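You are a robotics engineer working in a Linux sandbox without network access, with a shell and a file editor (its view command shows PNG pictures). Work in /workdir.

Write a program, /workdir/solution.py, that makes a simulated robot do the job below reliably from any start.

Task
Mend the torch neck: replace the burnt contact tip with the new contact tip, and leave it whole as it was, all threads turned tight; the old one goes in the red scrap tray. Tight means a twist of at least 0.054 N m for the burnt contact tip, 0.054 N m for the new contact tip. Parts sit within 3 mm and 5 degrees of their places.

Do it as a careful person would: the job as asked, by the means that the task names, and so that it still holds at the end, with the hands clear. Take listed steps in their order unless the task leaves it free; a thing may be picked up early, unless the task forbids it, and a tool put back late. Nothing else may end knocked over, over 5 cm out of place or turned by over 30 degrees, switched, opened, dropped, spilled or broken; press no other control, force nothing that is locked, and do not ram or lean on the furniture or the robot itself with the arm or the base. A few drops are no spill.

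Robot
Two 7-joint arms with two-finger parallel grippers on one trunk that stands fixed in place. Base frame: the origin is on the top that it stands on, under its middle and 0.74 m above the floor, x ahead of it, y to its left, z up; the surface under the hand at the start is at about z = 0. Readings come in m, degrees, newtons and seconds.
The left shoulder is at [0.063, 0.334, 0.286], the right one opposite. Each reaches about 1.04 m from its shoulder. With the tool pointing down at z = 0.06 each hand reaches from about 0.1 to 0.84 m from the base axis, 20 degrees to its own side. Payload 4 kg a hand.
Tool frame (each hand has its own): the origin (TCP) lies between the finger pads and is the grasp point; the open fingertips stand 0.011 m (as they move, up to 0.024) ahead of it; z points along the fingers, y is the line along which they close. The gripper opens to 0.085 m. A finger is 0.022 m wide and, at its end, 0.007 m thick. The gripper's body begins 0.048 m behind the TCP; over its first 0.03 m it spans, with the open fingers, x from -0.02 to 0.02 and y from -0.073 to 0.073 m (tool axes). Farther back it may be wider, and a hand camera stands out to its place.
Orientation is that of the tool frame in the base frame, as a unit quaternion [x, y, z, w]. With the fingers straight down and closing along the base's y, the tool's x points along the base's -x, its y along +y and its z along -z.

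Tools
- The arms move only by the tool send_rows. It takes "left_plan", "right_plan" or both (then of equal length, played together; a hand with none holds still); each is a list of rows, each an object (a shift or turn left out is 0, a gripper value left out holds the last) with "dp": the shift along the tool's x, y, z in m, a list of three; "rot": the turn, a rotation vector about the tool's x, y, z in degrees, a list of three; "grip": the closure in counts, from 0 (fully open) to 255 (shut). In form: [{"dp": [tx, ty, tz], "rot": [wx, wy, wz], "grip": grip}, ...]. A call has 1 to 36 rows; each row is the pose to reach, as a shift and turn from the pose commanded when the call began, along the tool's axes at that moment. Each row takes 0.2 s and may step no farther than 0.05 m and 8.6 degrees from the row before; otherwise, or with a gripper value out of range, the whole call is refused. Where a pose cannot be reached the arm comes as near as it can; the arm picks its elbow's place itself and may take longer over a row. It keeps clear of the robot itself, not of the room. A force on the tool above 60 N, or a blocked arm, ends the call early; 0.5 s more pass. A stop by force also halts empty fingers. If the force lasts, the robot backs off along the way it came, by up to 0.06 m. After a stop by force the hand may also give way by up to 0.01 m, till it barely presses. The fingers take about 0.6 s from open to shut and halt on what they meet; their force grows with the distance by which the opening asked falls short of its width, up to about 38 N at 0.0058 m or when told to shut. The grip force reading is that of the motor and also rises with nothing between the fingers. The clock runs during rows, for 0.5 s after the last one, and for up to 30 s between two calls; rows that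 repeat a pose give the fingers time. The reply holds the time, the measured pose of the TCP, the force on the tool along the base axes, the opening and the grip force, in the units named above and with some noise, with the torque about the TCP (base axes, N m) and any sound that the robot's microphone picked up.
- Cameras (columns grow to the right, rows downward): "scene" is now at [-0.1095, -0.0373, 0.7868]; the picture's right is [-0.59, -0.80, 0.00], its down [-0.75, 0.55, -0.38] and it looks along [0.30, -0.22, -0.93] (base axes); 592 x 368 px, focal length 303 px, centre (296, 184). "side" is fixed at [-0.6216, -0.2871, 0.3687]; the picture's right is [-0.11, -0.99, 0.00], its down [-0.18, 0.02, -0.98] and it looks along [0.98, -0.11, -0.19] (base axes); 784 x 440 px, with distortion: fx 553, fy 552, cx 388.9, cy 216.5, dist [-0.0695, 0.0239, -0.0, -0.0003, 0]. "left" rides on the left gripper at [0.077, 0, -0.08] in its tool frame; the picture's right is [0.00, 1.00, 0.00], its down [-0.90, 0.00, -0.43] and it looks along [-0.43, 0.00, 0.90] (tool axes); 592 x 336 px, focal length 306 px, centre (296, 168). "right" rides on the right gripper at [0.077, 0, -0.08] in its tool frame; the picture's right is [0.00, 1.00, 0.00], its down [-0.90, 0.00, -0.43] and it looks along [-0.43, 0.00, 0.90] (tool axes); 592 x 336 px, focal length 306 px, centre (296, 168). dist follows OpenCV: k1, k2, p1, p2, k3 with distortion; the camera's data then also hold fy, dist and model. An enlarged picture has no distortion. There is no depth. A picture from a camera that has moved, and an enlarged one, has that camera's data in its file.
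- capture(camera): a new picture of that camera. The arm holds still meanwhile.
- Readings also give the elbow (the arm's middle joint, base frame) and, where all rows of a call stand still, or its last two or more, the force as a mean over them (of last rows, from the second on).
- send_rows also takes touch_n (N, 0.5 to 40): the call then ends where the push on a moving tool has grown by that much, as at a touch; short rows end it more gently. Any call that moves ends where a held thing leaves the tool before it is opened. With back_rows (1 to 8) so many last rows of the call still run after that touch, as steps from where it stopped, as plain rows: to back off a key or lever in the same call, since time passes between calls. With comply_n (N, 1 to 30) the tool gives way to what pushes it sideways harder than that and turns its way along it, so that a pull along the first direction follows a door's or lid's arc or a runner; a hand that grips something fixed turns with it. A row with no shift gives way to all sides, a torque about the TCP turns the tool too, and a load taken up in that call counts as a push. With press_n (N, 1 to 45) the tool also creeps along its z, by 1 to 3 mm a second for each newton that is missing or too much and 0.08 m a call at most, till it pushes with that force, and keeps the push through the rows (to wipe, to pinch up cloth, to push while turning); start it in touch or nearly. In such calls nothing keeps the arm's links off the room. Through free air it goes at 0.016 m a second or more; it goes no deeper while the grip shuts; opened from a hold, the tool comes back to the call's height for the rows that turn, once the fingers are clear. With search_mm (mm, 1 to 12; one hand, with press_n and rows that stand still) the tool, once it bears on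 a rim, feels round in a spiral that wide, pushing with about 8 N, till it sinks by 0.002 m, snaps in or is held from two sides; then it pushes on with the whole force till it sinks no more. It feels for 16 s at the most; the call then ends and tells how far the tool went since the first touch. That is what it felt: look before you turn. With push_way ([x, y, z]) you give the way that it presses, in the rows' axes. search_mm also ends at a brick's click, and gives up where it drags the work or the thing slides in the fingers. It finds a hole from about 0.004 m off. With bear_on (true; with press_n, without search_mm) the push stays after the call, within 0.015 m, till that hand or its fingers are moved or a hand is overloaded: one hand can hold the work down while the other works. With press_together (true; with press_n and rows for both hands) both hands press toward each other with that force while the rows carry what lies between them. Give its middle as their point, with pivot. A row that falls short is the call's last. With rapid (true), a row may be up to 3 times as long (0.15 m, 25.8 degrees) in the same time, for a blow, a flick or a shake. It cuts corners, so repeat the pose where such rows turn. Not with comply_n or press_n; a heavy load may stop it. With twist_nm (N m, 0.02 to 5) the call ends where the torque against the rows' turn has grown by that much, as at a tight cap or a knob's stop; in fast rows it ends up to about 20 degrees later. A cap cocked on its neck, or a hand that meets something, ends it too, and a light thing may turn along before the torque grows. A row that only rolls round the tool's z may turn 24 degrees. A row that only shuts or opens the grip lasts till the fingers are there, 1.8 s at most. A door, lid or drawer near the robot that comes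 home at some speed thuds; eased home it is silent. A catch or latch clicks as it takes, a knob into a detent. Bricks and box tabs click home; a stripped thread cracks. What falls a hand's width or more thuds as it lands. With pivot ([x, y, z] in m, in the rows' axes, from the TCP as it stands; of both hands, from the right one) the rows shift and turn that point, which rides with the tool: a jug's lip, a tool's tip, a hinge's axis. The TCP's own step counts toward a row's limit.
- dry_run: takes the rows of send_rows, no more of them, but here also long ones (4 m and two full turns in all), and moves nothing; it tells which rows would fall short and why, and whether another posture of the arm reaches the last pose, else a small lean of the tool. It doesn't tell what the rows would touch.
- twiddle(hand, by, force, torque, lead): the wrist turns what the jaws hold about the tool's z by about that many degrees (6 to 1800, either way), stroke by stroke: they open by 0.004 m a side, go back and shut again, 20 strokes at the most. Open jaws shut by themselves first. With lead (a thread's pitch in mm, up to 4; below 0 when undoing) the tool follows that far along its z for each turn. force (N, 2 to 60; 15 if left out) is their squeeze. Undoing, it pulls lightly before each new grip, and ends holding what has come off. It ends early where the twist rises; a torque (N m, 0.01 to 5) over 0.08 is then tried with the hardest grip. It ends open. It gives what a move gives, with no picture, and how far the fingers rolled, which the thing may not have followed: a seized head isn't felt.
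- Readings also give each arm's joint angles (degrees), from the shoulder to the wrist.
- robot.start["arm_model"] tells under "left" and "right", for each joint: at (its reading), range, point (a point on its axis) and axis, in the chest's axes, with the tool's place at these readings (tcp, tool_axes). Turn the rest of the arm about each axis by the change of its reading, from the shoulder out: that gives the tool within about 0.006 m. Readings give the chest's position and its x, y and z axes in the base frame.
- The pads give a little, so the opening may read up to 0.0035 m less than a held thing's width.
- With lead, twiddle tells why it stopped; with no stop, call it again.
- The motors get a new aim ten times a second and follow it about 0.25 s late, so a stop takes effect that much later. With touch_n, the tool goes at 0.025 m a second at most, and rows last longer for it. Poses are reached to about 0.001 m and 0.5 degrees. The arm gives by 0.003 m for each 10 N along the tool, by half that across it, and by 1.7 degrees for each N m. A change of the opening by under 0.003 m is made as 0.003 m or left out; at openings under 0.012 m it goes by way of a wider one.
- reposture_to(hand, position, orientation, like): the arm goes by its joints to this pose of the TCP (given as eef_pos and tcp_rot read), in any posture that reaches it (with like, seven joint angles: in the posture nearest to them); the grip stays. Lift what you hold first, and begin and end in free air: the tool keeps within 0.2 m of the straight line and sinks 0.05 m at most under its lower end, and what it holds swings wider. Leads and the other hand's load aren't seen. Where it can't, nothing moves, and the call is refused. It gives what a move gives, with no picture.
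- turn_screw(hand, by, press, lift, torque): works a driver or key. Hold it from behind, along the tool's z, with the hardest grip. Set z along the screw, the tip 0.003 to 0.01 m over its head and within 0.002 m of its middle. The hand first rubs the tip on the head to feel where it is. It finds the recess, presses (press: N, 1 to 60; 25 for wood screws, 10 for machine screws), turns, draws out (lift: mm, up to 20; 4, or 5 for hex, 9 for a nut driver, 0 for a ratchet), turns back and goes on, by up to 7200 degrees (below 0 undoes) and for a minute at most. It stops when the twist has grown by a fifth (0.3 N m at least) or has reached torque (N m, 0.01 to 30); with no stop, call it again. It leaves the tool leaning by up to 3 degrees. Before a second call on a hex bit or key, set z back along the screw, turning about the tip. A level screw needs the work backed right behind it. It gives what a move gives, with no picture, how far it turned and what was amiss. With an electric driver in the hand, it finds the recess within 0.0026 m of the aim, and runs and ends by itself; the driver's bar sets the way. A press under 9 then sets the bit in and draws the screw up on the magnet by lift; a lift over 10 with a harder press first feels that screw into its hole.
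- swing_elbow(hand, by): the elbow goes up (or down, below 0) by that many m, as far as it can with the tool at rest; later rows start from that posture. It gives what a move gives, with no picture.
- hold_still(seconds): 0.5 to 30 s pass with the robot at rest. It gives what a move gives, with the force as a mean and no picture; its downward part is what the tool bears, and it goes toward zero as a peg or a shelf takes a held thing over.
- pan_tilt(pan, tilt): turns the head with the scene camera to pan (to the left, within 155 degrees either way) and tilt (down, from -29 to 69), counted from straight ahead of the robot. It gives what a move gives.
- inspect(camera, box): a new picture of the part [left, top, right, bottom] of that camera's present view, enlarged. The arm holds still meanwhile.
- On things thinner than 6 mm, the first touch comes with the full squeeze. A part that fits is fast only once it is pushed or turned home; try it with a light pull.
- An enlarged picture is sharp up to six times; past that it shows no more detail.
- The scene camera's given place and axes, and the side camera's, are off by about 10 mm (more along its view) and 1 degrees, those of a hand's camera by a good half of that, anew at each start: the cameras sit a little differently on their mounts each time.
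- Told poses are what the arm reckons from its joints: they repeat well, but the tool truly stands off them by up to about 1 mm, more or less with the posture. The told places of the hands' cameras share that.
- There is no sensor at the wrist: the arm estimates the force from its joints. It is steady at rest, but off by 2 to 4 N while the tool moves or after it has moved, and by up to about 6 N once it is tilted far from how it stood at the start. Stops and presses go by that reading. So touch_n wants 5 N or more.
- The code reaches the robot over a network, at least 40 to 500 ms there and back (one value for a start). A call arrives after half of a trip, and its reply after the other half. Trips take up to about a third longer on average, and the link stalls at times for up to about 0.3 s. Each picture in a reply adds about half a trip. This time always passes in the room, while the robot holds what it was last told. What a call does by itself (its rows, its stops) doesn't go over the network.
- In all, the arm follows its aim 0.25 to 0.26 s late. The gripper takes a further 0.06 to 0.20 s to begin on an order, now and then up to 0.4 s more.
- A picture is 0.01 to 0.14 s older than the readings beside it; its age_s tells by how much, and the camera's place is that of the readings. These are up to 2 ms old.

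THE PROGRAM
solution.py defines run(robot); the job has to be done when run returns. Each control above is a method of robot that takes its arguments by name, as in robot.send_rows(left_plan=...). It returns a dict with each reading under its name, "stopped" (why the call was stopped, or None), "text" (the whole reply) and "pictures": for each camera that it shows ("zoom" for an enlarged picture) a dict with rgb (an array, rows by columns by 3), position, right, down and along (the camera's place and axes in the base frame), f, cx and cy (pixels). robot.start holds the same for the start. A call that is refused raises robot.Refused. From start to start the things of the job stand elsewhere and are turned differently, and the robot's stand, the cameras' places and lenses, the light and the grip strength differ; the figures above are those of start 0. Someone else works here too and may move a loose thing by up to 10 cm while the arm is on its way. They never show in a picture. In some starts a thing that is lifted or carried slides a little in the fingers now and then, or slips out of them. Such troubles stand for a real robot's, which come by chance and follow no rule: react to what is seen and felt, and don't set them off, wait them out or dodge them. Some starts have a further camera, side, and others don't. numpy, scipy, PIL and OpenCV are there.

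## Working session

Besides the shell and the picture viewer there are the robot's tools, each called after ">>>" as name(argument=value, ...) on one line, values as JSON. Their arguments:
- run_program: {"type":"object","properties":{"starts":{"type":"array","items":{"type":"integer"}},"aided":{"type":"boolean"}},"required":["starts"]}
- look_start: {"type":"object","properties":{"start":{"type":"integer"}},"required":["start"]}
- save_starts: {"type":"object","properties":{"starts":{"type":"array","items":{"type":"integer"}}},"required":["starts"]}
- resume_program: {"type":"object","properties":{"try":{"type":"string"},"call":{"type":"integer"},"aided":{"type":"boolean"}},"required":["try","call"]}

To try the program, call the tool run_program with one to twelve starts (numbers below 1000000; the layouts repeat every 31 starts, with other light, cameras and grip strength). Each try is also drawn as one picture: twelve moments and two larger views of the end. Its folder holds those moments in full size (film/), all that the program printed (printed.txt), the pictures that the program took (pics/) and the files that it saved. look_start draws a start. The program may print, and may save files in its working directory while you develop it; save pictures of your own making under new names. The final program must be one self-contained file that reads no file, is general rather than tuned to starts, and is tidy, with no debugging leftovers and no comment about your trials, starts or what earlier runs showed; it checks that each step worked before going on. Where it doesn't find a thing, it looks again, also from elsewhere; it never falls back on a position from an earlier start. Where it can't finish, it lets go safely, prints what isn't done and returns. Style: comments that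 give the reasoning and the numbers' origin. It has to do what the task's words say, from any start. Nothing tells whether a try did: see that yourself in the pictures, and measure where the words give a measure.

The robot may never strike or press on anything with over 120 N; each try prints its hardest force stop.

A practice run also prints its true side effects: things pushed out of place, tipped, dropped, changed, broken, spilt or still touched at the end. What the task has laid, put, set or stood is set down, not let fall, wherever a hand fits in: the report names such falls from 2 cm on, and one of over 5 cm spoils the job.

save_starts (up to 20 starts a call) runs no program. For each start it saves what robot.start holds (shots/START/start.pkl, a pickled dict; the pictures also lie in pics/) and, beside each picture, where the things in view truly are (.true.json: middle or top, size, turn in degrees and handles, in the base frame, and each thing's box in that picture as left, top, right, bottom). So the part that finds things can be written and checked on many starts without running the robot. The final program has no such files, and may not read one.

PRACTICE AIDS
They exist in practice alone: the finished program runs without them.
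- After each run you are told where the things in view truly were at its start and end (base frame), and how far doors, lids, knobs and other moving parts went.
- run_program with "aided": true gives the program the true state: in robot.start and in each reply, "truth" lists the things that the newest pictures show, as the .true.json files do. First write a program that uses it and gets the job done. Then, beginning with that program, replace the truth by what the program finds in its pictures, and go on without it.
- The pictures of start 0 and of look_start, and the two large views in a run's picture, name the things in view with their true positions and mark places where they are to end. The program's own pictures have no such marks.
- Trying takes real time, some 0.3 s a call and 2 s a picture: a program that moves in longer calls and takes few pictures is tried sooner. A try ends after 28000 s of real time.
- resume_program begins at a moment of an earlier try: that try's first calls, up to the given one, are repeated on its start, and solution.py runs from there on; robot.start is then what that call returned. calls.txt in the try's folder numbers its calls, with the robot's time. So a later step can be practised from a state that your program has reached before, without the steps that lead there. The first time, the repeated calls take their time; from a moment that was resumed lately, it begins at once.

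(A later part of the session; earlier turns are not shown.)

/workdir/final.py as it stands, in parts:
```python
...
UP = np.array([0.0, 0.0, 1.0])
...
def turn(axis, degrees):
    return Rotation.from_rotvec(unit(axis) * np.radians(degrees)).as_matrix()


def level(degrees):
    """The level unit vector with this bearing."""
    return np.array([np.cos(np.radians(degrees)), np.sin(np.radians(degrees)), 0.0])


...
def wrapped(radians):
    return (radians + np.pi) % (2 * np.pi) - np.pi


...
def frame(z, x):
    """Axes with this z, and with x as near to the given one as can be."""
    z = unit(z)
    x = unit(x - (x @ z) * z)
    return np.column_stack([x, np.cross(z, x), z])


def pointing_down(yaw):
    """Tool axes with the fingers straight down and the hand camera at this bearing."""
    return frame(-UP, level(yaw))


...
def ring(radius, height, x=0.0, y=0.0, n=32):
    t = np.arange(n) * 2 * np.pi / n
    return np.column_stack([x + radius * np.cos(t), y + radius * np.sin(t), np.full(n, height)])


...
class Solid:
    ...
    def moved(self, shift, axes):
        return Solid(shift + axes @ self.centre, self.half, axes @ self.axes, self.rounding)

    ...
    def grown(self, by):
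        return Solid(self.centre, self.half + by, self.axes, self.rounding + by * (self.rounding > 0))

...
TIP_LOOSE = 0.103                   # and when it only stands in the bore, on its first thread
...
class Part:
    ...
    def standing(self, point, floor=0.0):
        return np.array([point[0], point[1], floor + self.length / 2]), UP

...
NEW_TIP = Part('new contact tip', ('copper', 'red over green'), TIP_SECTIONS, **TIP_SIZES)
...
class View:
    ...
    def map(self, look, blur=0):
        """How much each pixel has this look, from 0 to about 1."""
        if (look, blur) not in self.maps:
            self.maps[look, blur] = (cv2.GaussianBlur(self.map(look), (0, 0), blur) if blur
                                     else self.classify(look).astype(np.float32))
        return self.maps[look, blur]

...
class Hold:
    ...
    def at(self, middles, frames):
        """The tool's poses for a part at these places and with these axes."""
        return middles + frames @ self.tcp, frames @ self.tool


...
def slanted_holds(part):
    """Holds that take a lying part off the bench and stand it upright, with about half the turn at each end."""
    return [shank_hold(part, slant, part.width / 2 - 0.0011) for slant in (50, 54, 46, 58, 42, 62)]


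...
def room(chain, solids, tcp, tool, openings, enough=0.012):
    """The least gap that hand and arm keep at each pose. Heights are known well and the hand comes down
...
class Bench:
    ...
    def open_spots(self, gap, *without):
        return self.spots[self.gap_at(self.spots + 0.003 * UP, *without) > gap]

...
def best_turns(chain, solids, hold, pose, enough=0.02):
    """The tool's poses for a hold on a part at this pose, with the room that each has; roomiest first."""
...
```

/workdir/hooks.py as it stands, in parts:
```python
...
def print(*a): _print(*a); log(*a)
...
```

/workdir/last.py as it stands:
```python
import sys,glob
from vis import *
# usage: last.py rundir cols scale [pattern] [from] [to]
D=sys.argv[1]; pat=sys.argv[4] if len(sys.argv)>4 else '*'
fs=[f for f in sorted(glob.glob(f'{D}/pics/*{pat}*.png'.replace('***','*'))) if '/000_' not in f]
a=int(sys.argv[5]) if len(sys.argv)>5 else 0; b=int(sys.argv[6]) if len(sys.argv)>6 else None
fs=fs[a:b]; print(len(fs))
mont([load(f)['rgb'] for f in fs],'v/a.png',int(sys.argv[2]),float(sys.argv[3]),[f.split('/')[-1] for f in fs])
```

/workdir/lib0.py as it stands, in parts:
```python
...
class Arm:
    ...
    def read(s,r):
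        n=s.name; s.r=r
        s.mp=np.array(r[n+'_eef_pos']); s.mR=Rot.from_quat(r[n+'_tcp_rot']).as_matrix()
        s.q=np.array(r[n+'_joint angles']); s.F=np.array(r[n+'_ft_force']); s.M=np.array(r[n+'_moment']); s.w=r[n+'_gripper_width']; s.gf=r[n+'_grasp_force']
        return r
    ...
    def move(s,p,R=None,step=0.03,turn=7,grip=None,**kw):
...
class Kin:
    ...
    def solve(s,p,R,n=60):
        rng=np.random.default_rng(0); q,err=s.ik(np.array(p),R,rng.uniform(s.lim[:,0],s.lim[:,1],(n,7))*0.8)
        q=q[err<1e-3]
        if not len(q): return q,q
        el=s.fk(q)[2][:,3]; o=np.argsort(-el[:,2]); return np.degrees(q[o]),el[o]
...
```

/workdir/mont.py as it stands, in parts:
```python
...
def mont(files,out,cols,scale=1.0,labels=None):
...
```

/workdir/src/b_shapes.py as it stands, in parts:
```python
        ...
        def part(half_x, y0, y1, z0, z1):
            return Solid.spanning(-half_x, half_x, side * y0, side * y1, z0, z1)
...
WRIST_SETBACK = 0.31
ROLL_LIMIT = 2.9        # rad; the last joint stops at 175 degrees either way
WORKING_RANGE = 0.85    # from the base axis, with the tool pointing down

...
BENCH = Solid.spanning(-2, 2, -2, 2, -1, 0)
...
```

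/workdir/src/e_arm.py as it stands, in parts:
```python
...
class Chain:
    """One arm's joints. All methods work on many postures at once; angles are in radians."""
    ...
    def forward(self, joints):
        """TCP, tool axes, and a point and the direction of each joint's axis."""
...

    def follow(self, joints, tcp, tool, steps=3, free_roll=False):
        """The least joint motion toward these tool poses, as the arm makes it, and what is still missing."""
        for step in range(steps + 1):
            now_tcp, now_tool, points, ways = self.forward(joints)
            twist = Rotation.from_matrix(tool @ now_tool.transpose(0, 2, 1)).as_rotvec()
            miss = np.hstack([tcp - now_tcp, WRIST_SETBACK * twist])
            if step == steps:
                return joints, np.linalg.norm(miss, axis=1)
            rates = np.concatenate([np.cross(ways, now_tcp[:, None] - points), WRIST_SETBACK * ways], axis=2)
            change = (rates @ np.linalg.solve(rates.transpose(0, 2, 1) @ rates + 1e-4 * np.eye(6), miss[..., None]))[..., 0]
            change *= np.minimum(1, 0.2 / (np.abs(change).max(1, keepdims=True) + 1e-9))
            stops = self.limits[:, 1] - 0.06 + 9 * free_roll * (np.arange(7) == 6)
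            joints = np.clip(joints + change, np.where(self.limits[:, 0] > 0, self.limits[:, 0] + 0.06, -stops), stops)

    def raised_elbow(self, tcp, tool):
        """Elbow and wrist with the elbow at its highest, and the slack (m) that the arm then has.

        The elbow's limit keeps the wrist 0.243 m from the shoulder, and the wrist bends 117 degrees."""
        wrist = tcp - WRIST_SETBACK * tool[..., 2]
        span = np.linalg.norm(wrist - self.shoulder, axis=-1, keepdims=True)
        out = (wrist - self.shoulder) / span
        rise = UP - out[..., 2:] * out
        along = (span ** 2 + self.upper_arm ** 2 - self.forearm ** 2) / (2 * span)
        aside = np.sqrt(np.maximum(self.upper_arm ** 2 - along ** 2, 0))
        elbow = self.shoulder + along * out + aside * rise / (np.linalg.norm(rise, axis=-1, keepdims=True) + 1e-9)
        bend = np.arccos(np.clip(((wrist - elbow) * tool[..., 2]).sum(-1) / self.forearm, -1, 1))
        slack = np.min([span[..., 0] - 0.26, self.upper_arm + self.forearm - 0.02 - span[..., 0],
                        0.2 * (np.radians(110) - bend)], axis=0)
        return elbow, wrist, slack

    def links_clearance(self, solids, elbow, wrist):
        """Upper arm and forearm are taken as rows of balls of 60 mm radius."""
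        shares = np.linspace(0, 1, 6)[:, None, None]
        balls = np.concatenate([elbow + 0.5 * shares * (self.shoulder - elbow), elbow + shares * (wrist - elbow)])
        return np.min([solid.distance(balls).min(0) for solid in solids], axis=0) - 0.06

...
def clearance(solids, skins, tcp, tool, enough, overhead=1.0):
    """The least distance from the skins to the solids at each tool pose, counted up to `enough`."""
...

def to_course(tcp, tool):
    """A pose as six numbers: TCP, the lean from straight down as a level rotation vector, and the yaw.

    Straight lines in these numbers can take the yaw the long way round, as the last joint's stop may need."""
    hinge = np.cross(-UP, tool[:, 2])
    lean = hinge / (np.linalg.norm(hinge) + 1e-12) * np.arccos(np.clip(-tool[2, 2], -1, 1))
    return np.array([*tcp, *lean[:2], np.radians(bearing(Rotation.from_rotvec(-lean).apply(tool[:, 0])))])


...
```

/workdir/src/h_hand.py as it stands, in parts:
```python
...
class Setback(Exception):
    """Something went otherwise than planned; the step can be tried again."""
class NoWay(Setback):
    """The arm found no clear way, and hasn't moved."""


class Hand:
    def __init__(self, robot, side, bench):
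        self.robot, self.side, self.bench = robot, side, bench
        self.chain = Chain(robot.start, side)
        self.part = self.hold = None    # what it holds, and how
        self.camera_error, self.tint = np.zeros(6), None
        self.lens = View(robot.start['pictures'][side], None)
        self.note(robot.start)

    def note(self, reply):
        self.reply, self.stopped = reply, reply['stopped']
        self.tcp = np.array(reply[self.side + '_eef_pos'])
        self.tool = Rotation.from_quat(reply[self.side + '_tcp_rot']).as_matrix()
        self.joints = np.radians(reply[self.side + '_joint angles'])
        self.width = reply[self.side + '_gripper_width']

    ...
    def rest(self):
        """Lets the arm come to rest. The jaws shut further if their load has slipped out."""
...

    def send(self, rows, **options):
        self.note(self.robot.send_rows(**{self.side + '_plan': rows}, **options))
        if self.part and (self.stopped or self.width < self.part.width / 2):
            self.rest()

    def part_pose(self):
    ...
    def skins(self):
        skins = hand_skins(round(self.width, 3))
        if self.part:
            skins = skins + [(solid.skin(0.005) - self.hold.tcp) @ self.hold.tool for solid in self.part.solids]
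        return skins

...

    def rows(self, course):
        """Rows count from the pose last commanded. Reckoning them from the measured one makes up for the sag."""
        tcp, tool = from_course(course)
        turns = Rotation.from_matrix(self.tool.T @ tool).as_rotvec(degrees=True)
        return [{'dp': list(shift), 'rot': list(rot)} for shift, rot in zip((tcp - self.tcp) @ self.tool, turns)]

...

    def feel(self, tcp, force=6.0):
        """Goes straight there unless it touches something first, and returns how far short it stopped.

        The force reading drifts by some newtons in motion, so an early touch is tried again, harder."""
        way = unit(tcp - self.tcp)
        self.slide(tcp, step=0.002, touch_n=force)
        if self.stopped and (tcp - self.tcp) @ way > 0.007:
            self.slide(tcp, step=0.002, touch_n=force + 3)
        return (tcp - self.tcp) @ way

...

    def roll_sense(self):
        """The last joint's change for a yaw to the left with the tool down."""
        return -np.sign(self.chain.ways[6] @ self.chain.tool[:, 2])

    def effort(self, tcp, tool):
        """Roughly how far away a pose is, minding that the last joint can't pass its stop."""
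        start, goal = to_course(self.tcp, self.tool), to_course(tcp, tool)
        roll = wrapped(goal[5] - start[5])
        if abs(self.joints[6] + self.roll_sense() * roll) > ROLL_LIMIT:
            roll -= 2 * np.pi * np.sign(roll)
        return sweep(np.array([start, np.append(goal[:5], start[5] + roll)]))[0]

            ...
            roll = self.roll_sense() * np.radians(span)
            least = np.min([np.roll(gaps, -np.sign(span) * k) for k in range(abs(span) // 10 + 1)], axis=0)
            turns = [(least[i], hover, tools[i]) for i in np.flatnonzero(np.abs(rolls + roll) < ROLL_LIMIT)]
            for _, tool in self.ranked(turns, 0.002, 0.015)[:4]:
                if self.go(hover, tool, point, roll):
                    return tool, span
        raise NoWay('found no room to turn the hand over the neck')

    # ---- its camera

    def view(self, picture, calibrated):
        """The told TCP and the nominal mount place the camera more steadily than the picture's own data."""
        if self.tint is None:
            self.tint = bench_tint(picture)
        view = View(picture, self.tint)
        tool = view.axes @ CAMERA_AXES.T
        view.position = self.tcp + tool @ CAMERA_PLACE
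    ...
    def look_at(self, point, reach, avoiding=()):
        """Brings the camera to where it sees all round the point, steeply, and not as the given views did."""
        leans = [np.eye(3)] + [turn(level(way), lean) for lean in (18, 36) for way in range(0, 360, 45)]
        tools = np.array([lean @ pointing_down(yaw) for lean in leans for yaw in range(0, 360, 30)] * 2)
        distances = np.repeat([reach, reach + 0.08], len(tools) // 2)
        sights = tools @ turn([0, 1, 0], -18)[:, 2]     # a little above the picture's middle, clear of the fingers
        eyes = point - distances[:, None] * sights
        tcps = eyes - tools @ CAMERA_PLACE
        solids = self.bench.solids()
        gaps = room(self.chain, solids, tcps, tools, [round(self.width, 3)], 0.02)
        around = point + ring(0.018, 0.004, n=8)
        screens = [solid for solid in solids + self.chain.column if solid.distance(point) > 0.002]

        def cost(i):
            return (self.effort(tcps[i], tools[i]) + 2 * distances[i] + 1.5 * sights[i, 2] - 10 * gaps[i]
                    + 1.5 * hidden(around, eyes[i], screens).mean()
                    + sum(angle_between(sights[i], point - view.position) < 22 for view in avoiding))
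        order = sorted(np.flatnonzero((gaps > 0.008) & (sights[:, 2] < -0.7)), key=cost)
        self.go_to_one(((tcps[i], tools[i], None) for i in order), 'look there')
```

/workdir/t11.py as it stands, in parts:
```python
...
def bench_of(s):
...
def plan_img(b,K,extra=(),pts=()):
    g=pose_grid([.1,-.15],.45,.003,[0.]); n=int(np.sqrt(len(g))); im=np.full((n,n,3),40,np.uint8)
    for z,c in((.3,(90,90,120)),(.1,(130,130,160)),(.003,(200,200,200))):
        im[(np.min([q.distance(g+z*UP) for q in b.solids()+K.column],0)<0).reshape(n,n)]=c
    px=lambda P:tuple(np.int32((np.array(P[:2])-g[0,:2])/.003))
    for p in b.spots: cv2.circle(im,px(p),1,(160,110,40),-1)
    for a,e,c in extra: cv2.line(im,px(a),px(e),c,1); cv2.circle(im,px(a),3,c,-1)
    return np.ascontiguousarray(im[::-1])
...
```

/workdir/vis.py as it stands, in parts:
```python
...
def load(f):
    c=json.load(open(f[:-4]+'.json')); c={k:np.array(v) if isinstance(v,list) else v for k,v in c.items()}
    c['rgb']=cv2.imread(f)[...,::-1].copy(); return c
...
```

View /workdir/v/a.png

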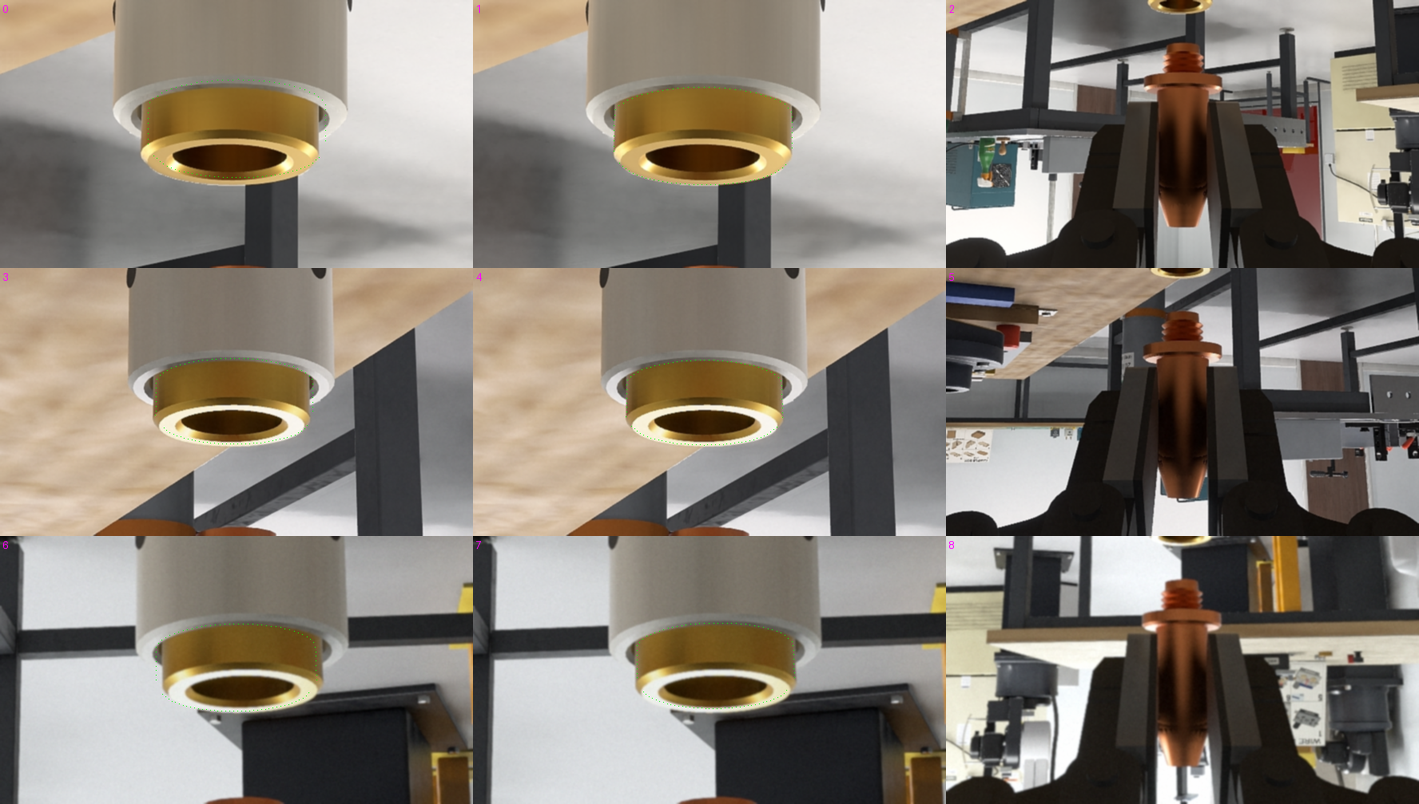

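```bash
cd /workdir && cp -r src src_v1 && python - <<'EOF'
import re
s=open('src/e_arm.py').read()
a=s.index("    def follow(self"); b=s.index("    def raised_elbow")
s=s[:a]+'''    def posture(self, tcp, tool, swivel=0.0):
        """Joint angles for these tool poses, and how far (rad) they keep from their stops; below 0 if out of reach.

        The third joint swivels the elbow out of the upright plane and is given. Newton's method aims
        the tool with five others, and the last one then rolls it."""
        out, free = tcp - WRIST_SETBACK * tool[..., 2] - self.shoulder, [0, 1, 3, 4, 5]
        joints = np.tile(np.radians([0, 35, 0, 90, 0, 55, 0]), (len(tcp), 1))
        joints[:, 0], joints[:, 2] = self.ways[0, 2] * np.arctan2(out[:, 1], out[:, 0]), swivel
        for _ in range(14):
            now_tcp, now_tool, points, ways = self.forward(joints)
            aim = now_tool[..., 2]
            miss = np.hstack([tcp - now_tcp, WRIST_SETBACK * (tool[..., 2] - aim)])
            rates = np.concatenate([np.cross(ways, now_tcp[:, None] - points),
                                    np.cross(ways, WRIST_SETBACK * aim[:, None])], axis=2)[:, free]
            change = np.linalg.solve(rates @ rates.transpose(0, 2, 1) + 1e-5 * np.eye(5), rates @ miss[..., None])[..., 0]
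            joints[:, free] += change * np.minimum(1, 0.4 / (np.abs(change).max(1, keepdims=True) + 1e-9))
        joints[:, 6] = np.arctan2((np.cross(now_tool[..., 0], tool[..., 0]) * ways[:, 6]).sum(1),
                                  (now_tool[..., 0] * tool[..., 0]).sum(1))
        joints = wrapped(joints)
        slack = np.minimum(joints - self.limits[:, 0], self.limits[:, 1] - joints).min(1)
        return joints, np.where(np.linalg.norm(miss, axis=1) < 0.001, slack, -1.0)

    def easy_posture(self, solids, tcp, tool):
        """A posture for a few poses close together, clear of stops and solids and with the elbow as high as that
        allows. It is given for the first of them; None if there is none."""
        for swivel in np.radians([0, -15, 15, -30, 30, -45, 45]):
            joints, slack = self.posture(tcp, tool, swivel)
            points = self.forward(joints)[2]
            if slack.min() > JOINT_MARGIN and self.links_clearance(solids, points[:, 3], points[:, 5]).min() > 0.005:
                return joints[0]
        return None

'''+s[b:]
a=s.index("def to_course")
s=s[:a]+'''def travel(start, goal):
    """Roughly how far the hand's outermost parts go between two postures."""
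    return np.linalg.norm((goal - start) * JOINT_LEVERS, axis=-1)


def trace(corners, step):
    """Postures along straight legs between the corners, about a step (m) apart. The corners are among them."""
    return np.vstack([corners[:1]] + [np.linspace(a, b, int(travel(a, b) / step) + 2)[1:]
                                      for a, b in zip(corners, corners[1:])])


def detours(chain, start, goal, count, spread, rng):
    """Courses from one posture to another over two random corners, one near each end and mostly above it."""
    ends = np.array([start, goal])
    shares = rng.uniform(0, 0.5, (count, 2, 3)) * (rng.random((count, 2, 3)) < 0.6)
    blends = (ends + (ends[::-1] - ends) * shares[..., [0, 0, 0, 0, 1, 1, 2]]).reshape(-1, 7)
    tcp, tool, _, _ = chain.forward(blends)
    size, lift = (np.repeat(rng.random((count, 1)), 2, 0) * most for most in (spread, 0.25))
    top = chain.forward(ends)[0][:, 2:].max() + size * lift
    tcp[:, :2] += size * rng.normal(0, 0.08, (len(tcp), 2))
    tcp[:, 2:] += (top - tcp[:, 2:]) * np.minimum(1, 2.5 * rng.random(size.shape))
    leans = np.cross(tool[..., 2], -UP) * np.minimum(size, 1) * rng.random(size.shape) + size * rng.normal(0, 0.15, tcp.shape)
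    corners, slack = chain.posture(tcp, Rotation.from_rotvec(leans).as_matrix() @ tool, blends[:, 2])
    corners[:, 6] = blends[:, 6]
    return [np.array([start, *pair, goal]) for pair, least in zip(corners.reshape(-1, 2, 7), slack.reshape(-1, 2).min(1))
            if least > JOINT_MARGIN]


def plan_route(chain, solids, skins, start, goal, keep_low, rng):
    """The corners of a short way between two postures that touches nothing, or None."""
    for count, spread in ((0, 0), (50, 0.5), (120, 1.0), (250, 1.5)):
        found = []
        for course in detours(chain, start, goal, count, spread, rng) if count else [np.array([start, goal])]:
            tcp, tool, points, _ = chain.forward(trace(course, 0.014))
            cost = travel(course[:-1], course[1:]).sum() + 2 * keep_low * tcp[:, 2].max()
            if any(cost > best for best, _ in found):
                continue
            gaps = np.minimum(clearance(solids + chain.column, skins, tcp, tool, 0.025),
                              chain.links_clearance(solids, points[:, 3], points[:, 5]) + 0.005)
            # The wanted gap grows from what the two ends have to 25 mm.
            steps = np.arange(len(gaps))
            wanted = np.minimum(0.025, np.minimum(gaps[0] + 0.002 * steps, gaps[-1] + 0.002 * steps[::-1]))
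            lack = (wanted - gaps).max()
            if np.all(gaps > np.minimum(wanted - 0.001, 0.5 * wanted)) and (count or lack < 0.003):
                found.append((cost + 25 * lack, course))
        if found:
            return min(found, key=lambda entry: entry[0])[1][1:]
    return None
'''
open('src/e_arm.py','w').write(s)

s=open('src/b_shapes.py').read()
s=s.replace('''ROLL_LIMIT = 2.9        # rad; the last joint stops at 175 degrees either way
''','''JOINT_MARGIN = 0.12     # rad; kept from the joints' stops, for the corrections that follow a move
JOINT_LEVERS = np.array([0.65, 0.65, 0.45, 0.5, 0.25, 0.33, 0.1])   # from each joint's axis to the hand's far parts
''')
open('src/b_shapes.py','w').write(s)

s=open('src/h_hand.py').read()
s=s.replace('''    def send(self, rows, **options):
        self.note(self.robot.send_rows(**{self.side + '_plan': rows}, **options))
        if self.part and (self.stopped or self.width < self.part.width / 2):
            self.rest()
''','''    def moved(self, reply):
        self.note(reply)
        if self.part and (self.stopped or self.width < self.part.width / 2):
            self.rest()

    def send(self, rows, **options):
        self.moved(self.robot.send_rows(**{self.side + '_plan': rows}, **options))
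''')
a=s.index("    def rows(self, course)"); b=s.index("    def feel(")
s=s[:a]+'''    def rows(self, tcps, tools):
        """Rows count from the pose last commanded. Reckoning them from the measured one makes up for the sag."""
        turns = Rotation.from_matrix(self.tool.T @ tools).as_rotvec(degrees=True)
        return [{'dp': list(shift), 'rot': list(rot)} for shift, rot in zip((tcps - self.tcp) @ self.tool, turns)]

    def straight_rows(self, tcp, tool, step):
        """Rows of this length to a pose, turning at most 8 degrees each."""
        whole = Rotation.from_matrix(self.tool.T @ tool).as_rotvec()
        count = max(min(np.linalg.norm(tcp - self.tcp) / step, 36), np.degrees(np.linalg.norm(whole)) / 8, 1)
        shares = np.linspace(0, 1, int(np.ceil(count)) + 1)[1:, None]
        return self.rows(self.tcp + shares * (tcp - self.tcp), self.tool @ Rotation.from_rotvec(shares * whole).as_matrix())

    def allows(self, rows):
        """Whether the robot, which keeps its own distance from its body, would follow these rows."""
        return 'every row is in reach' in self.robot.dry_run(**{self.side + '_plan': rows})['text']

    def slide(self, tcp, tool=None, step=0.02, **options):
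        """A short straight move. The joints stick within a millimetre, so fine aiming is done on the way."""
        self.send(self.straight_rows(tcp, self.tool if tool is None else tool, step), **options)

'''+s[b:]
a=s.index("    def roll_sense"); b=s.index("    # ---- its camera")
s=s[:a]+'''    def efforts(self, tcps, tools):
        """How far the arm has to go to each of these poses."""
        return travel(self.joints, self.chain.posture(np.array(tcps), np.array(tools))[0])

    def ranked(self, turns, least=0.003, plenty=0.012):
        """Of these (gap, tcp, tool), the poses with enough room; the handiest first."""
        turns = [option for option in turns if option[0] > least]
        if not turns:
            return []
        gaps, tcps, tools = zip(*turns)
        return [turns[i][1:] for i in np.argsort(self.efforts(tcps, tools) - 80 * np.minimum(gaps, plenty))]

    def swing(self, joints, tcp, tool):
        """One leg of a route. Close to its own body the robot refuses to go by its joints, but follows rows."""
        try:
            self.moved(self.robot.reposture_to(hand=self.side, position=list(tcp), like=list(np.degrees(joints)),
                                               orientation=list(Rotation.from_matrix(tool).as_quat())))
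        except self.robot.Refused:
            tcps, tools, _, _ = self.chain.forward(trace(np.array([self.joints, joints]), 0.013))
            shares = np.linspace(0, 1, len(tcps))[:, None]
            rows = self.rows(tcps + (1 - shares) * (self.tcp - tcps[0]) + shares * (tcp - tcps[-1]), tools)[1:]
            if len(rows) > 36 or not self.allows(rows):
                return False
            self.send(rows)
        if self.stopped:
            raise Setback(f'the arm was stopped on its way ({self.stopped})')
        return True

    def go(self, tcp, tool, then=None):
        """Goes there by a clear route. True if it got there, and can slide on to the point `then`."""
        solids, then = [BENCH] + self.bench.solids(), tcp if then is None else then
        goal = self.chain.easy_posture(solids, np.array([tcp, then]), np.array([tool, tool]))
        for wider in (0, 0.015, 0.03) if goal is not None else ():
            body = [solid.grown(wider) for solid in self.bench.robot + self.chain.column] if wider else []
            corners = plan_route(self.chain, solids + body, self.skins(), self.joints, goal, self.part is not None, self.rng)
            if corners is None:
                break
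            if all(self.swing(*corner) for corner in zip(corners[:-1], *self.chain.forward(corners)[:2])):
                if self.swing(goal, tcp, tool):
                    return then is tcp or self.allows(self.straight_rows(then, tool, 0.02))
        return False

    def go_to_one(self, options, purpose):
        """Tries the options (hover point, tool axes, final point, anything) in turn, and returns the one taken."""
        for option in itertools.islice(options, 12):
            if self.go(*option[:3]):
                return option
        raise NoWay(f'found no way to {purpose}')

    def begin_turn(self, hover, point, opening, spans, *without):
        """Hovers upright where the hand has room, at the point, to turn by one of these spans (degrees, to the
        left above 0). Returns its axes and that span."""
        tools = np.array([pointing_down(yaw) for yaw in range(0, 360, 10)])
        points = np.tile(point, (len(tools), 1))
        gaps = room(self.chain, self.bench.solids(*without), points, tools, [opening], 0.03)
        gaps[self.chain.posture(points, tools)[1] < JOINT_MARGIN] = -1
        for span in spans:
            least = np.min([np.roll(gaps, -np.sign(span) * k) for k in range(abs(span) // 10 + 1)], axis=0)
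            for _, tool in self.ranked(zip(least, points, tools), 0.002, 0.015)[:6:2]:
                stroke = np.array([turn(UP, share * span) @ tool for share in np.linspace(0, 1, 9)])
                if self.go(hover, tool) and self.allows(self.rows(points[:9], stroke)):
                    return tool, span
        raise NoWay('found no room to turn the hand over the neck')

'''+s[b:]
s=s.replace('''        self.part = self.hold = None    # what it holds, and how
''','''        self.rng = np.random.default_rng(0)
        self.part = self.hold = None    # what it holds, and how
''')
s=s.replace('''            return (self.effort(tcps[i], tools[i]) + 2 * distances[i]''','''            return (efforts[i] + 2 * distances[i]''')
s=s.replace('''        around = point + ring(0.018, 0.004, n=8)
''','''        around, efforts = point + ring(0.018, 0.004, n=8), self.efforts(tcps, tools)
''')
s=s.replace('''    """The arm found no clear way, and hasn't moved."""''','''    """The arm found no clear way to where it was to go."""''')
open('src/h_hand.py','w').write(s)
EOF
cat > t22.py <<'EOF'
from t11 import *
K,b=bench_of(33)
rng=np.random.default_rng(0); N=3000
tcp=np.c_[rng.uniform(-.1,.4,N),rng.uniform(-.4,.15,N),rng.uniform(.02,.3,N)]
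tool=np.array([turn(level(rng.uniform(0,360)),rng.uniform(0,60))@pointing_down(rng.uniform(0,360)) for _ in range(N)])
t=time.time(); q,sl=K.posture(tcp,tool); print(time.time()-t)
an=K.raised_elbow(tcp,tool)[2]
p,R,_,_=K.forward(q); err=np.linalg.norm(p-tcp,axis=1)+np.abs(R-tool).max((1,2))
print((an>0).mean(),(sl>0).mean(),((an>0.01)&(sl==-1)).mean(),err[sl>0].max(),(q[sl>0,5]<0).mean(),np.percentile(np.degrees(np.abs(q[sl>0,4])),[50,90,99]))
bad=(an>.01)&(sl<0); print(np.degrees(q[bad][:12]).round())
st=pickle.load(open('shots/2/start.pkl','rb')); KR=Chain(st,'right'); q,sl=KR.posture(tcp*[1,-1,1],tool); an=KR.raised_elbow(tcp*[1,-1,1],tool)[2]; print((an>0).mean(),(sl>0).mean(),((an>0.01)&(sl==-1)).mean())
EOF
python t22.py
```

```text
0.07690238952636719
0.7503333333333333 0.774 0.0 0.018414799998118594 0.006029285099052541 [ 20.719  64.417 133.085]
[[ 109.   25.    0.  100.    6.   66.  175.]
 [  81.   16.    0.  112.  -47.   13.  180.]
 [  17.   61.    0.   83.  -19.   86. -177.]
 [  68.   40.    0.   53.    1.  100. -176.]
 [ 139.   13.    0.  133.   83.   48. -176.]
 [  71.   22.    0.   90.   -5.   99.  179.]
 [  84.   25.    0.  114.   17.   51. -180.]
 [  64.   54.    0.   73.   -0.   52.  180.]
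 [  69.   56.    0.   39.  -41.   92.  179.]
 [  29.   34.    0.  133. -112.   49. -180.]
 [  31.   20.    0.  111.   -4.   58.  179.]
 [  45.   48.    0.   48.  -20.  106. -179.]]
0.749 0.7653333333333333 0.0
```

```bash
cd /workdir && cat > t23.py <<'EOF'
from t11 import *
ims=[]
for s in map(int,sys.argv[1:]):
    K,b=bench_of(s); goal=NEW_TIP.standing(b.clamp,TIP_LOOSE); part=NEW_TIP
    HH=[(round(h.slant),round(best_turns(K,b.solids(),h,goal)[0][0]*1e3)) for h in slanted_holds(NEW_TIP)]; print(s%31,HH)
    holds=[h for h in slanted_holds(NEW_TIP) if best_turns(K,b.solids(),h,goal)[0][0]>.01][:4]
    spots, headings = b.open_spots(0.03, part), np.arange(0, 360, 15)
    lying = [part.lying((0, 0), heading) for heading in headings]
    middles = (spots[:, None] + lying[0][0] + np.zeros((len(headings), 1))).reshape(-1, 3)
    frames = np.tile([frame(axis, UP) for _, axis in lying], (len(spots), 1, 1))
    gaps = np.max([room(K, b.solids(part), *hold.at(middles, frames), [hold.opening], 0.04) for hold in holds], axis=0).reshape(len(spots),-1)
    sl=K.posture(*holds[0].at(middles,frames))[1].reshape(len(spots),-1)
    im=cv2.resize(plan_img(b,K),None,fx=2.3,fy=2.3,interpolation=cv2.INTER_NEAREST); g0=np.array([.1,-.15])-.45
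    px=lambda P:(int((P[0]-g0[0])/.003*2.3),im.shape[0]-int((P[1]-g0[1])/.003*2.3))
    for i,p in enumerate(spots):
        for j,h in enumerate(headings):
            if gaps[i,j]>.008: cv2.line(im,px(p),px(p+level(h)*min(gaps[i,j],.04)*.25),(0,255,0) if sl[i,j]>.12 else (255,0,0),1)
    ims.append(im)
mont(ims,'v/a.png',2,1)
EOF
python t23.py 33 45 46 32
```

```text
2 [(50, 20), (54, 20), (46, 20), (58, 20), (42, 20), (62, 20)]
14 [(50, 15), (54, 15), (46, 16), (58, 9), (42, 18), (62, 3)]
15 [(50, 15), (54, 16), (46, 18), (58, 11), (42, 19), (62, 3)]
1 [(50, 20), (54, 20), (46, 20), (58, 20), (42, 20), (62, 20)]
```

View /workdir/v/a.png

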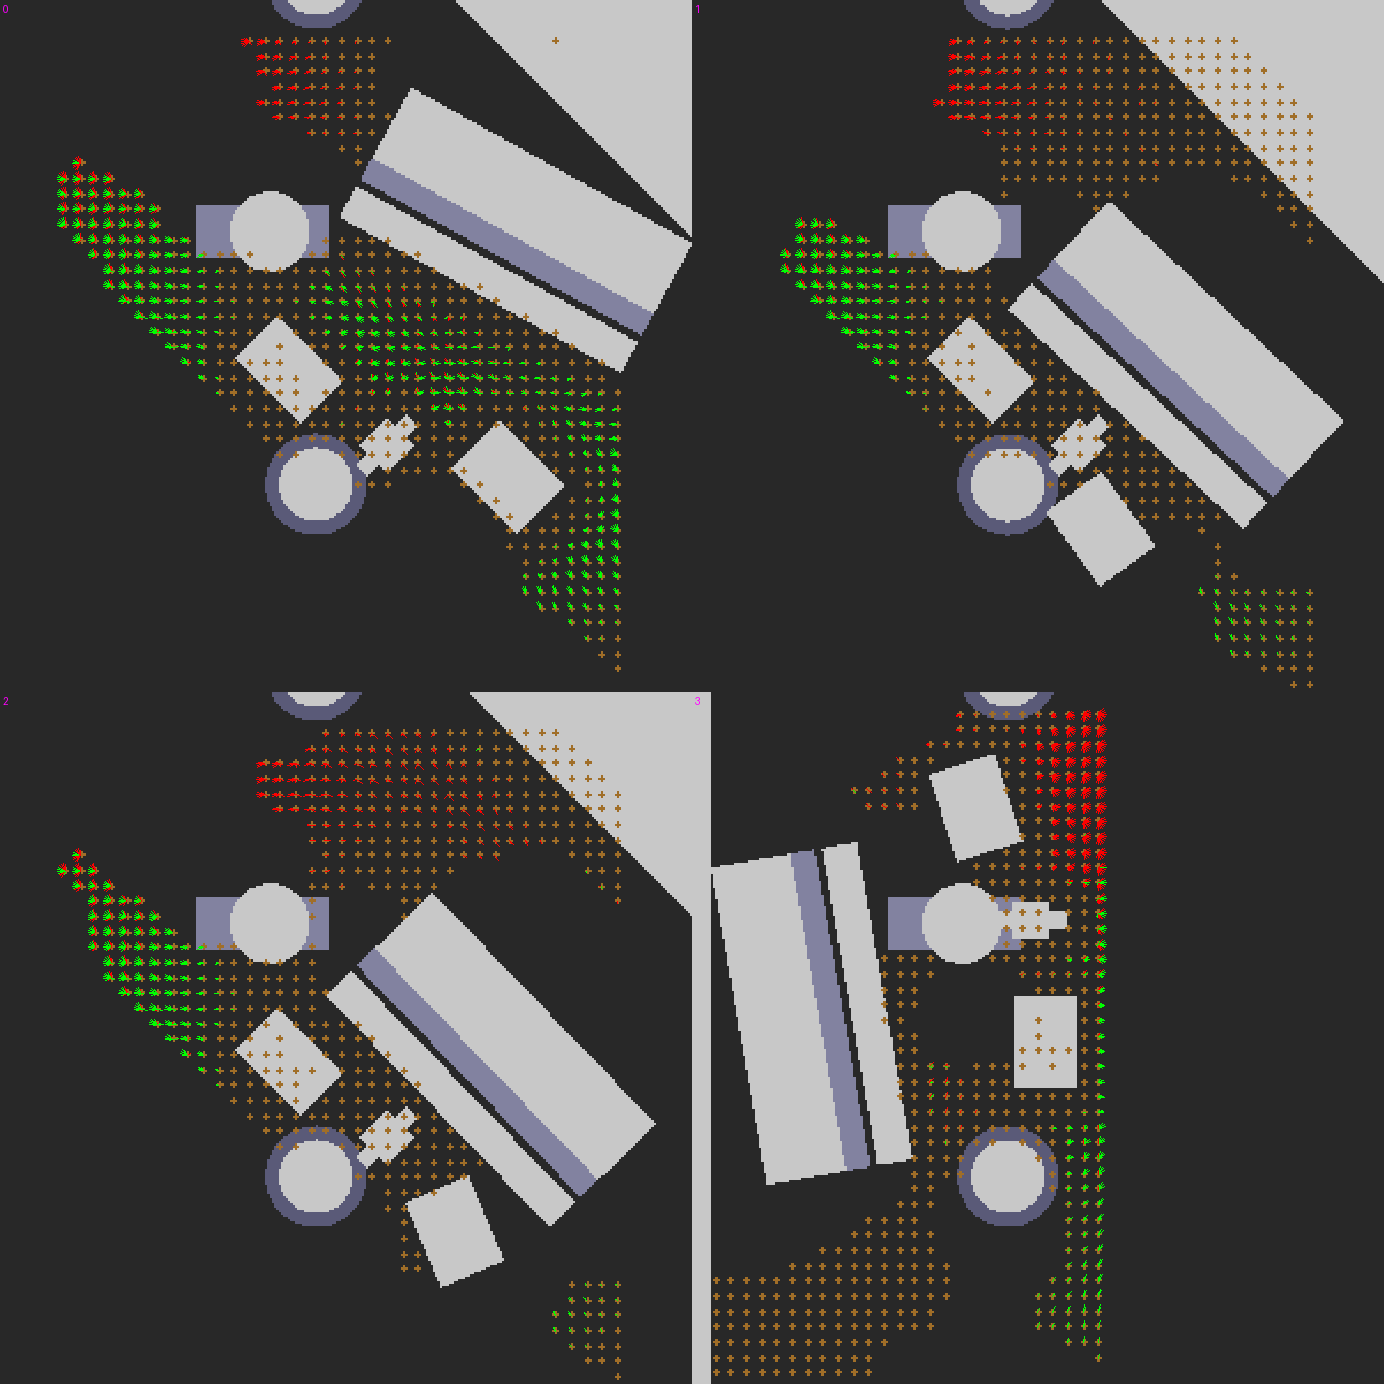

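```bash
cd /workdir && python - <<'EOF'
s=open('src/e_arm.py').read()
s=s.replace('''        The elbow's limit keeps the wrist 0.243 m from the shoulder, and the wrist bends 117 degrees."""''','''        The elbow's limit keeps the wrist 0.243 m from the shoulder, the wrist bends 117 degrees, and the
        arm can't get round the pole, which it meets 115 degrees from straight ahead."""''')
s=s.replace('''        slack = np.min([span[..., 0] - 0.26, self.upper_arm + self.forearm - 0.02 - span[..., 0],
                        0.2 * (np.radians(110) - bend)], axis=0)''','''        swing = np.abs(np.arctan2(out[..., 1], out[..., 0]))
        slack = np.min([span[..., 0] - 0.265, self.upper_arm + self.forearm - 0.02 - span[..., 0],
                        0.2 * (np.radians(110) - bend), 0.4 * (np.radians(115) - swing)], axis=0)''')
open('src/e_arm.py','w').write(s)
s=open('t23.py').read()
s=s.replace("if gaps[i,j]>.008: cv2.line(im,px(p),px(p+level(h)*min(gaps[i,j],.04)*.25),(0,255,0) if sl[i,j]>.12 else (255,0,0),1)","if gaps[i,j]>.008: cv2.line(im,px(p),px(p+level(h)*.009),((0,255,0) if gaps[i,j]>.02 else (255,255,0) if gaps[i,j]>.012 else (0,128,255)) if sl[i,j]>.12 else (255,0,0),1)")
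open('t23.py','w').write(s)
s=open('t11.py').read()
s=s.replace("for p in b.spots: cv2.circle(im,px(p),1,(160,110,40),-1)","for p in b.spots: cv2.circle(im,px(p),0,(160,110,40),-1)")
open('t11.py','w').write(s)
EOF
python t23.py 33 45 46 32
```

```text
2 [(50, 20), (54, 20), (46, 20), (58, 20), (42, 20), (62, 20)]
14 [(50, 15), (54, 15), (46, 16), (58, 9), (42, 18), (62, 3)]
15 [(50, 15), (54, 16), (46, 18), (58, 11), (42, 19), (62, 3)]
1 [(50, 20), (54, 20), (46, 20), (58, 20), (42, 20), (62, 20)]
```

View /workdir/v/a.png

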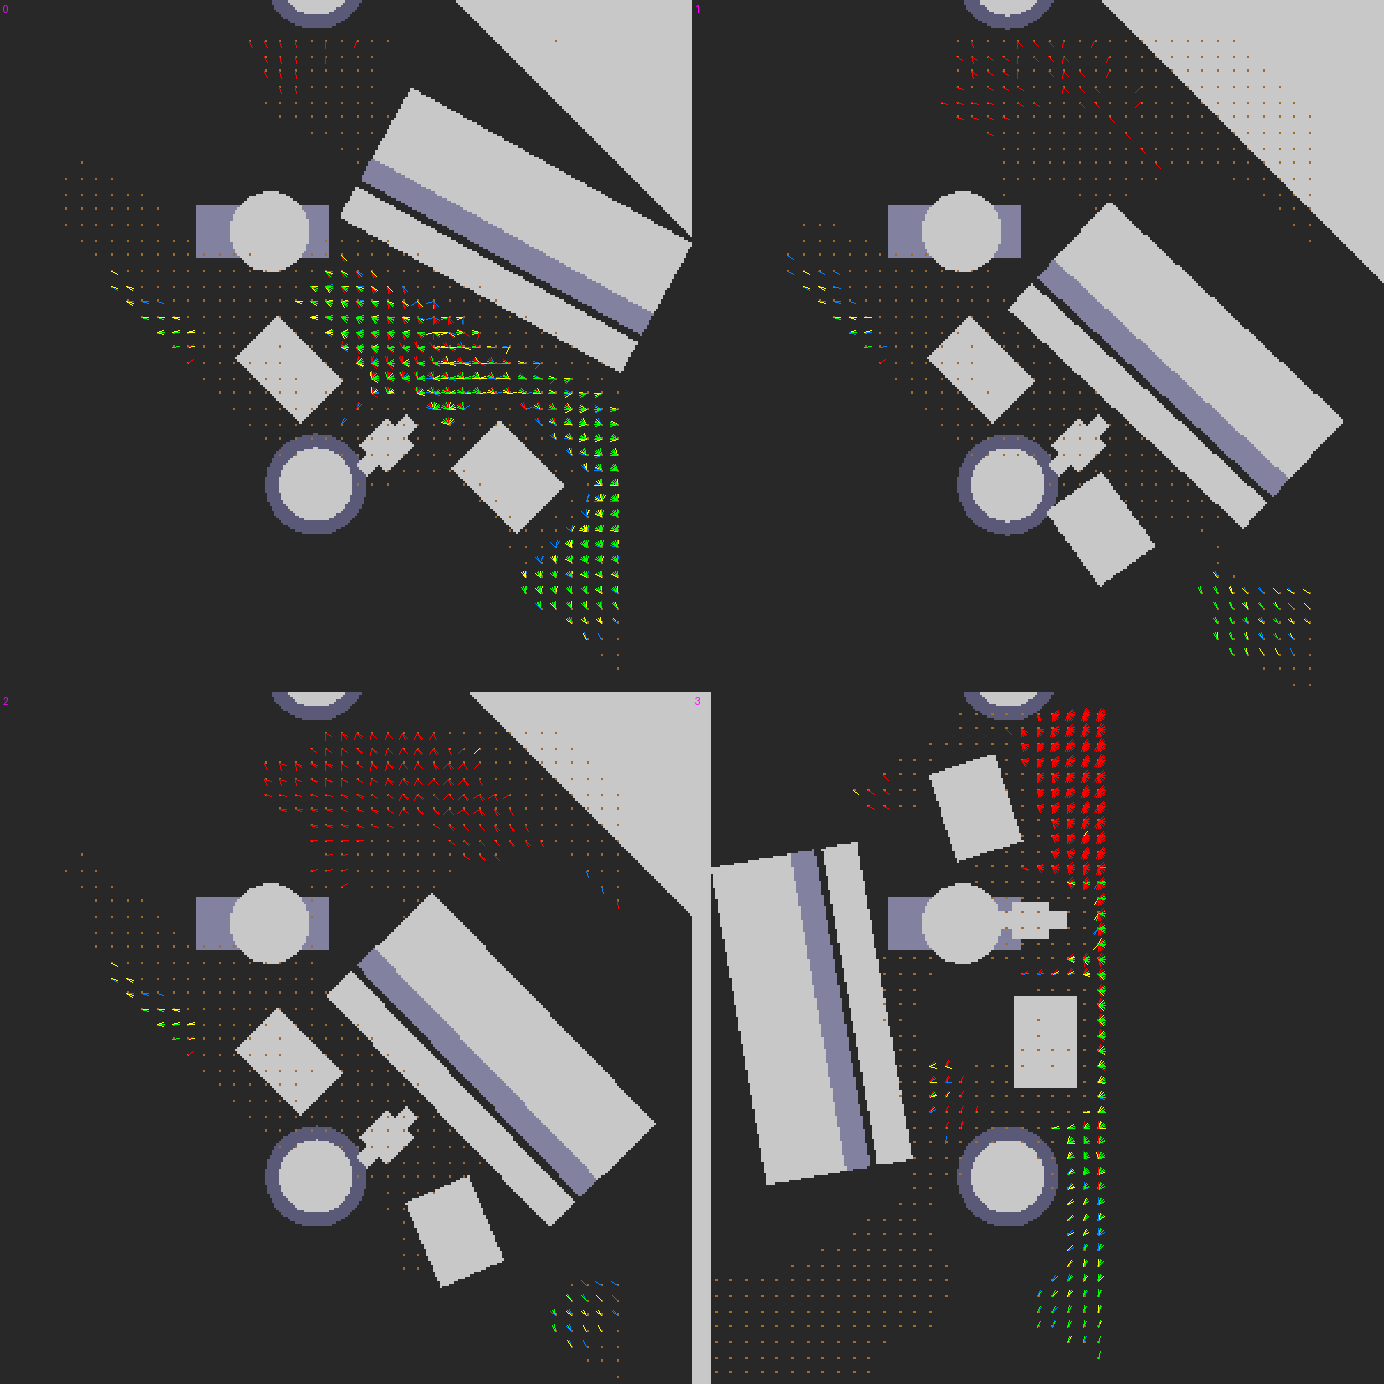

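```bash
cd /workdir && grep -v capture runs/025_start63/log.txt | grep -v inspect | awk '/> lower/{n++} n>=2' | cut -c1-190 | head -24; ls runs/025_start63/pics | grep png | tail -8 | tr '\n' ' '; python last.py runs/025_start63 3 .7 '*' -6
```

```text
> lower
  [79] 202s send_ 2  [0.0218 0.1442 0.0683] [20.7 12.1 90.1] w 0.0123 F [-1.6, -0.4, 1.1] q [ 101   30   22  135  -28   44 -146]
  [80] 206s send_ 17 {'touch_n': 6.0} [0.0222 0.1438 0.0401] [20.7 12.1 90.1] w 0.0123 F [-1.6, 0.3, 1.8] q [  99   35   19  136  -32   38 -141] stopped in row 17 TOUCH
  [82] 208s send_ 1  [0.0222 0.1439 0.0401] [20.7 12.1 90.1] w 0.026 F [-1.9, 0.6, 0.6] q [  99   35   19  136  -32   38 -141]
  [83] 209s send_ 3  [0.0325 0.1269 0.0856] [20.7 12.1 90.1] w 0.026 F [-1.3, 1.0, -0.1] q [ 101   28   24  131  -24   49 -147]
> locate burnt contact tip
> look_at
  [85] 210s send_ 2  [0.0467 0.1127 0.1206] [12.8 12.5 90.1] w 0.026 F [-1.7, 0.1, -0.7] q [ 100   19   26  132  -22   49 -147]
   fit burnt  1 [0.0312 0.1325 0.0107] tilt 97.1 to -70 sup 0.4 moved [-0.1  0.  -0.1] TRUE [0.031, 0.133, 0.012] 98
   fit burnt  1 [0.0032 0.2193 0.0078] tilt 98.8 to 21 sup 0.19 moved [ 1.1  0.3 -0.1] TRUE [0.031, 0.133, 0.012] 98
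> scene_views
> look_at
  [96] 223s send_ 22  [ 0.567  -0.2543  0.1058] [-25.2 -25.2 -30.1] w 0.026 F [0.6, -2.8, -0.5] q [ 50  53  -1  72  11  20 -29]
   fit burnt  1 [ 0.4861 -0.5161  0.0086] tilt 92.4 to 71 sup 0.57 moved [-0.   0.2 -0. ] TRUE [0.031, 0.133, 0.012] 98
Setback: the burnt tip lies outside the tray
> back_off
  [102] 228s send_ 1  [ 0.5668 -0.2533  0.1058] [-25.5 -25.3 -30. ] w 0.0341 F [1.4, -2.1, -0.2] q [ 50  53  -1  72  11  19 -29]
> scrap_old_tip
> pick_up burnt contact tip
> take burnt contact tip
Setback: found no room to grip the burnt contact tip
> back_off
  [104] 231s send_ 1  [ 0.5668 -0.2532  0.1058] [-25.5 -25.3 -30. ] w 0.042 F [1.4, -2.2, -0.2] q [ 50  53  -1  72  11  19 -29]
> scrap_old_tip
097_left.png 107_left.png 109_zoom.png 111_zoom.png 114_scene.png 115_zoom.png 119_left.png 121_zoom.png 6
```

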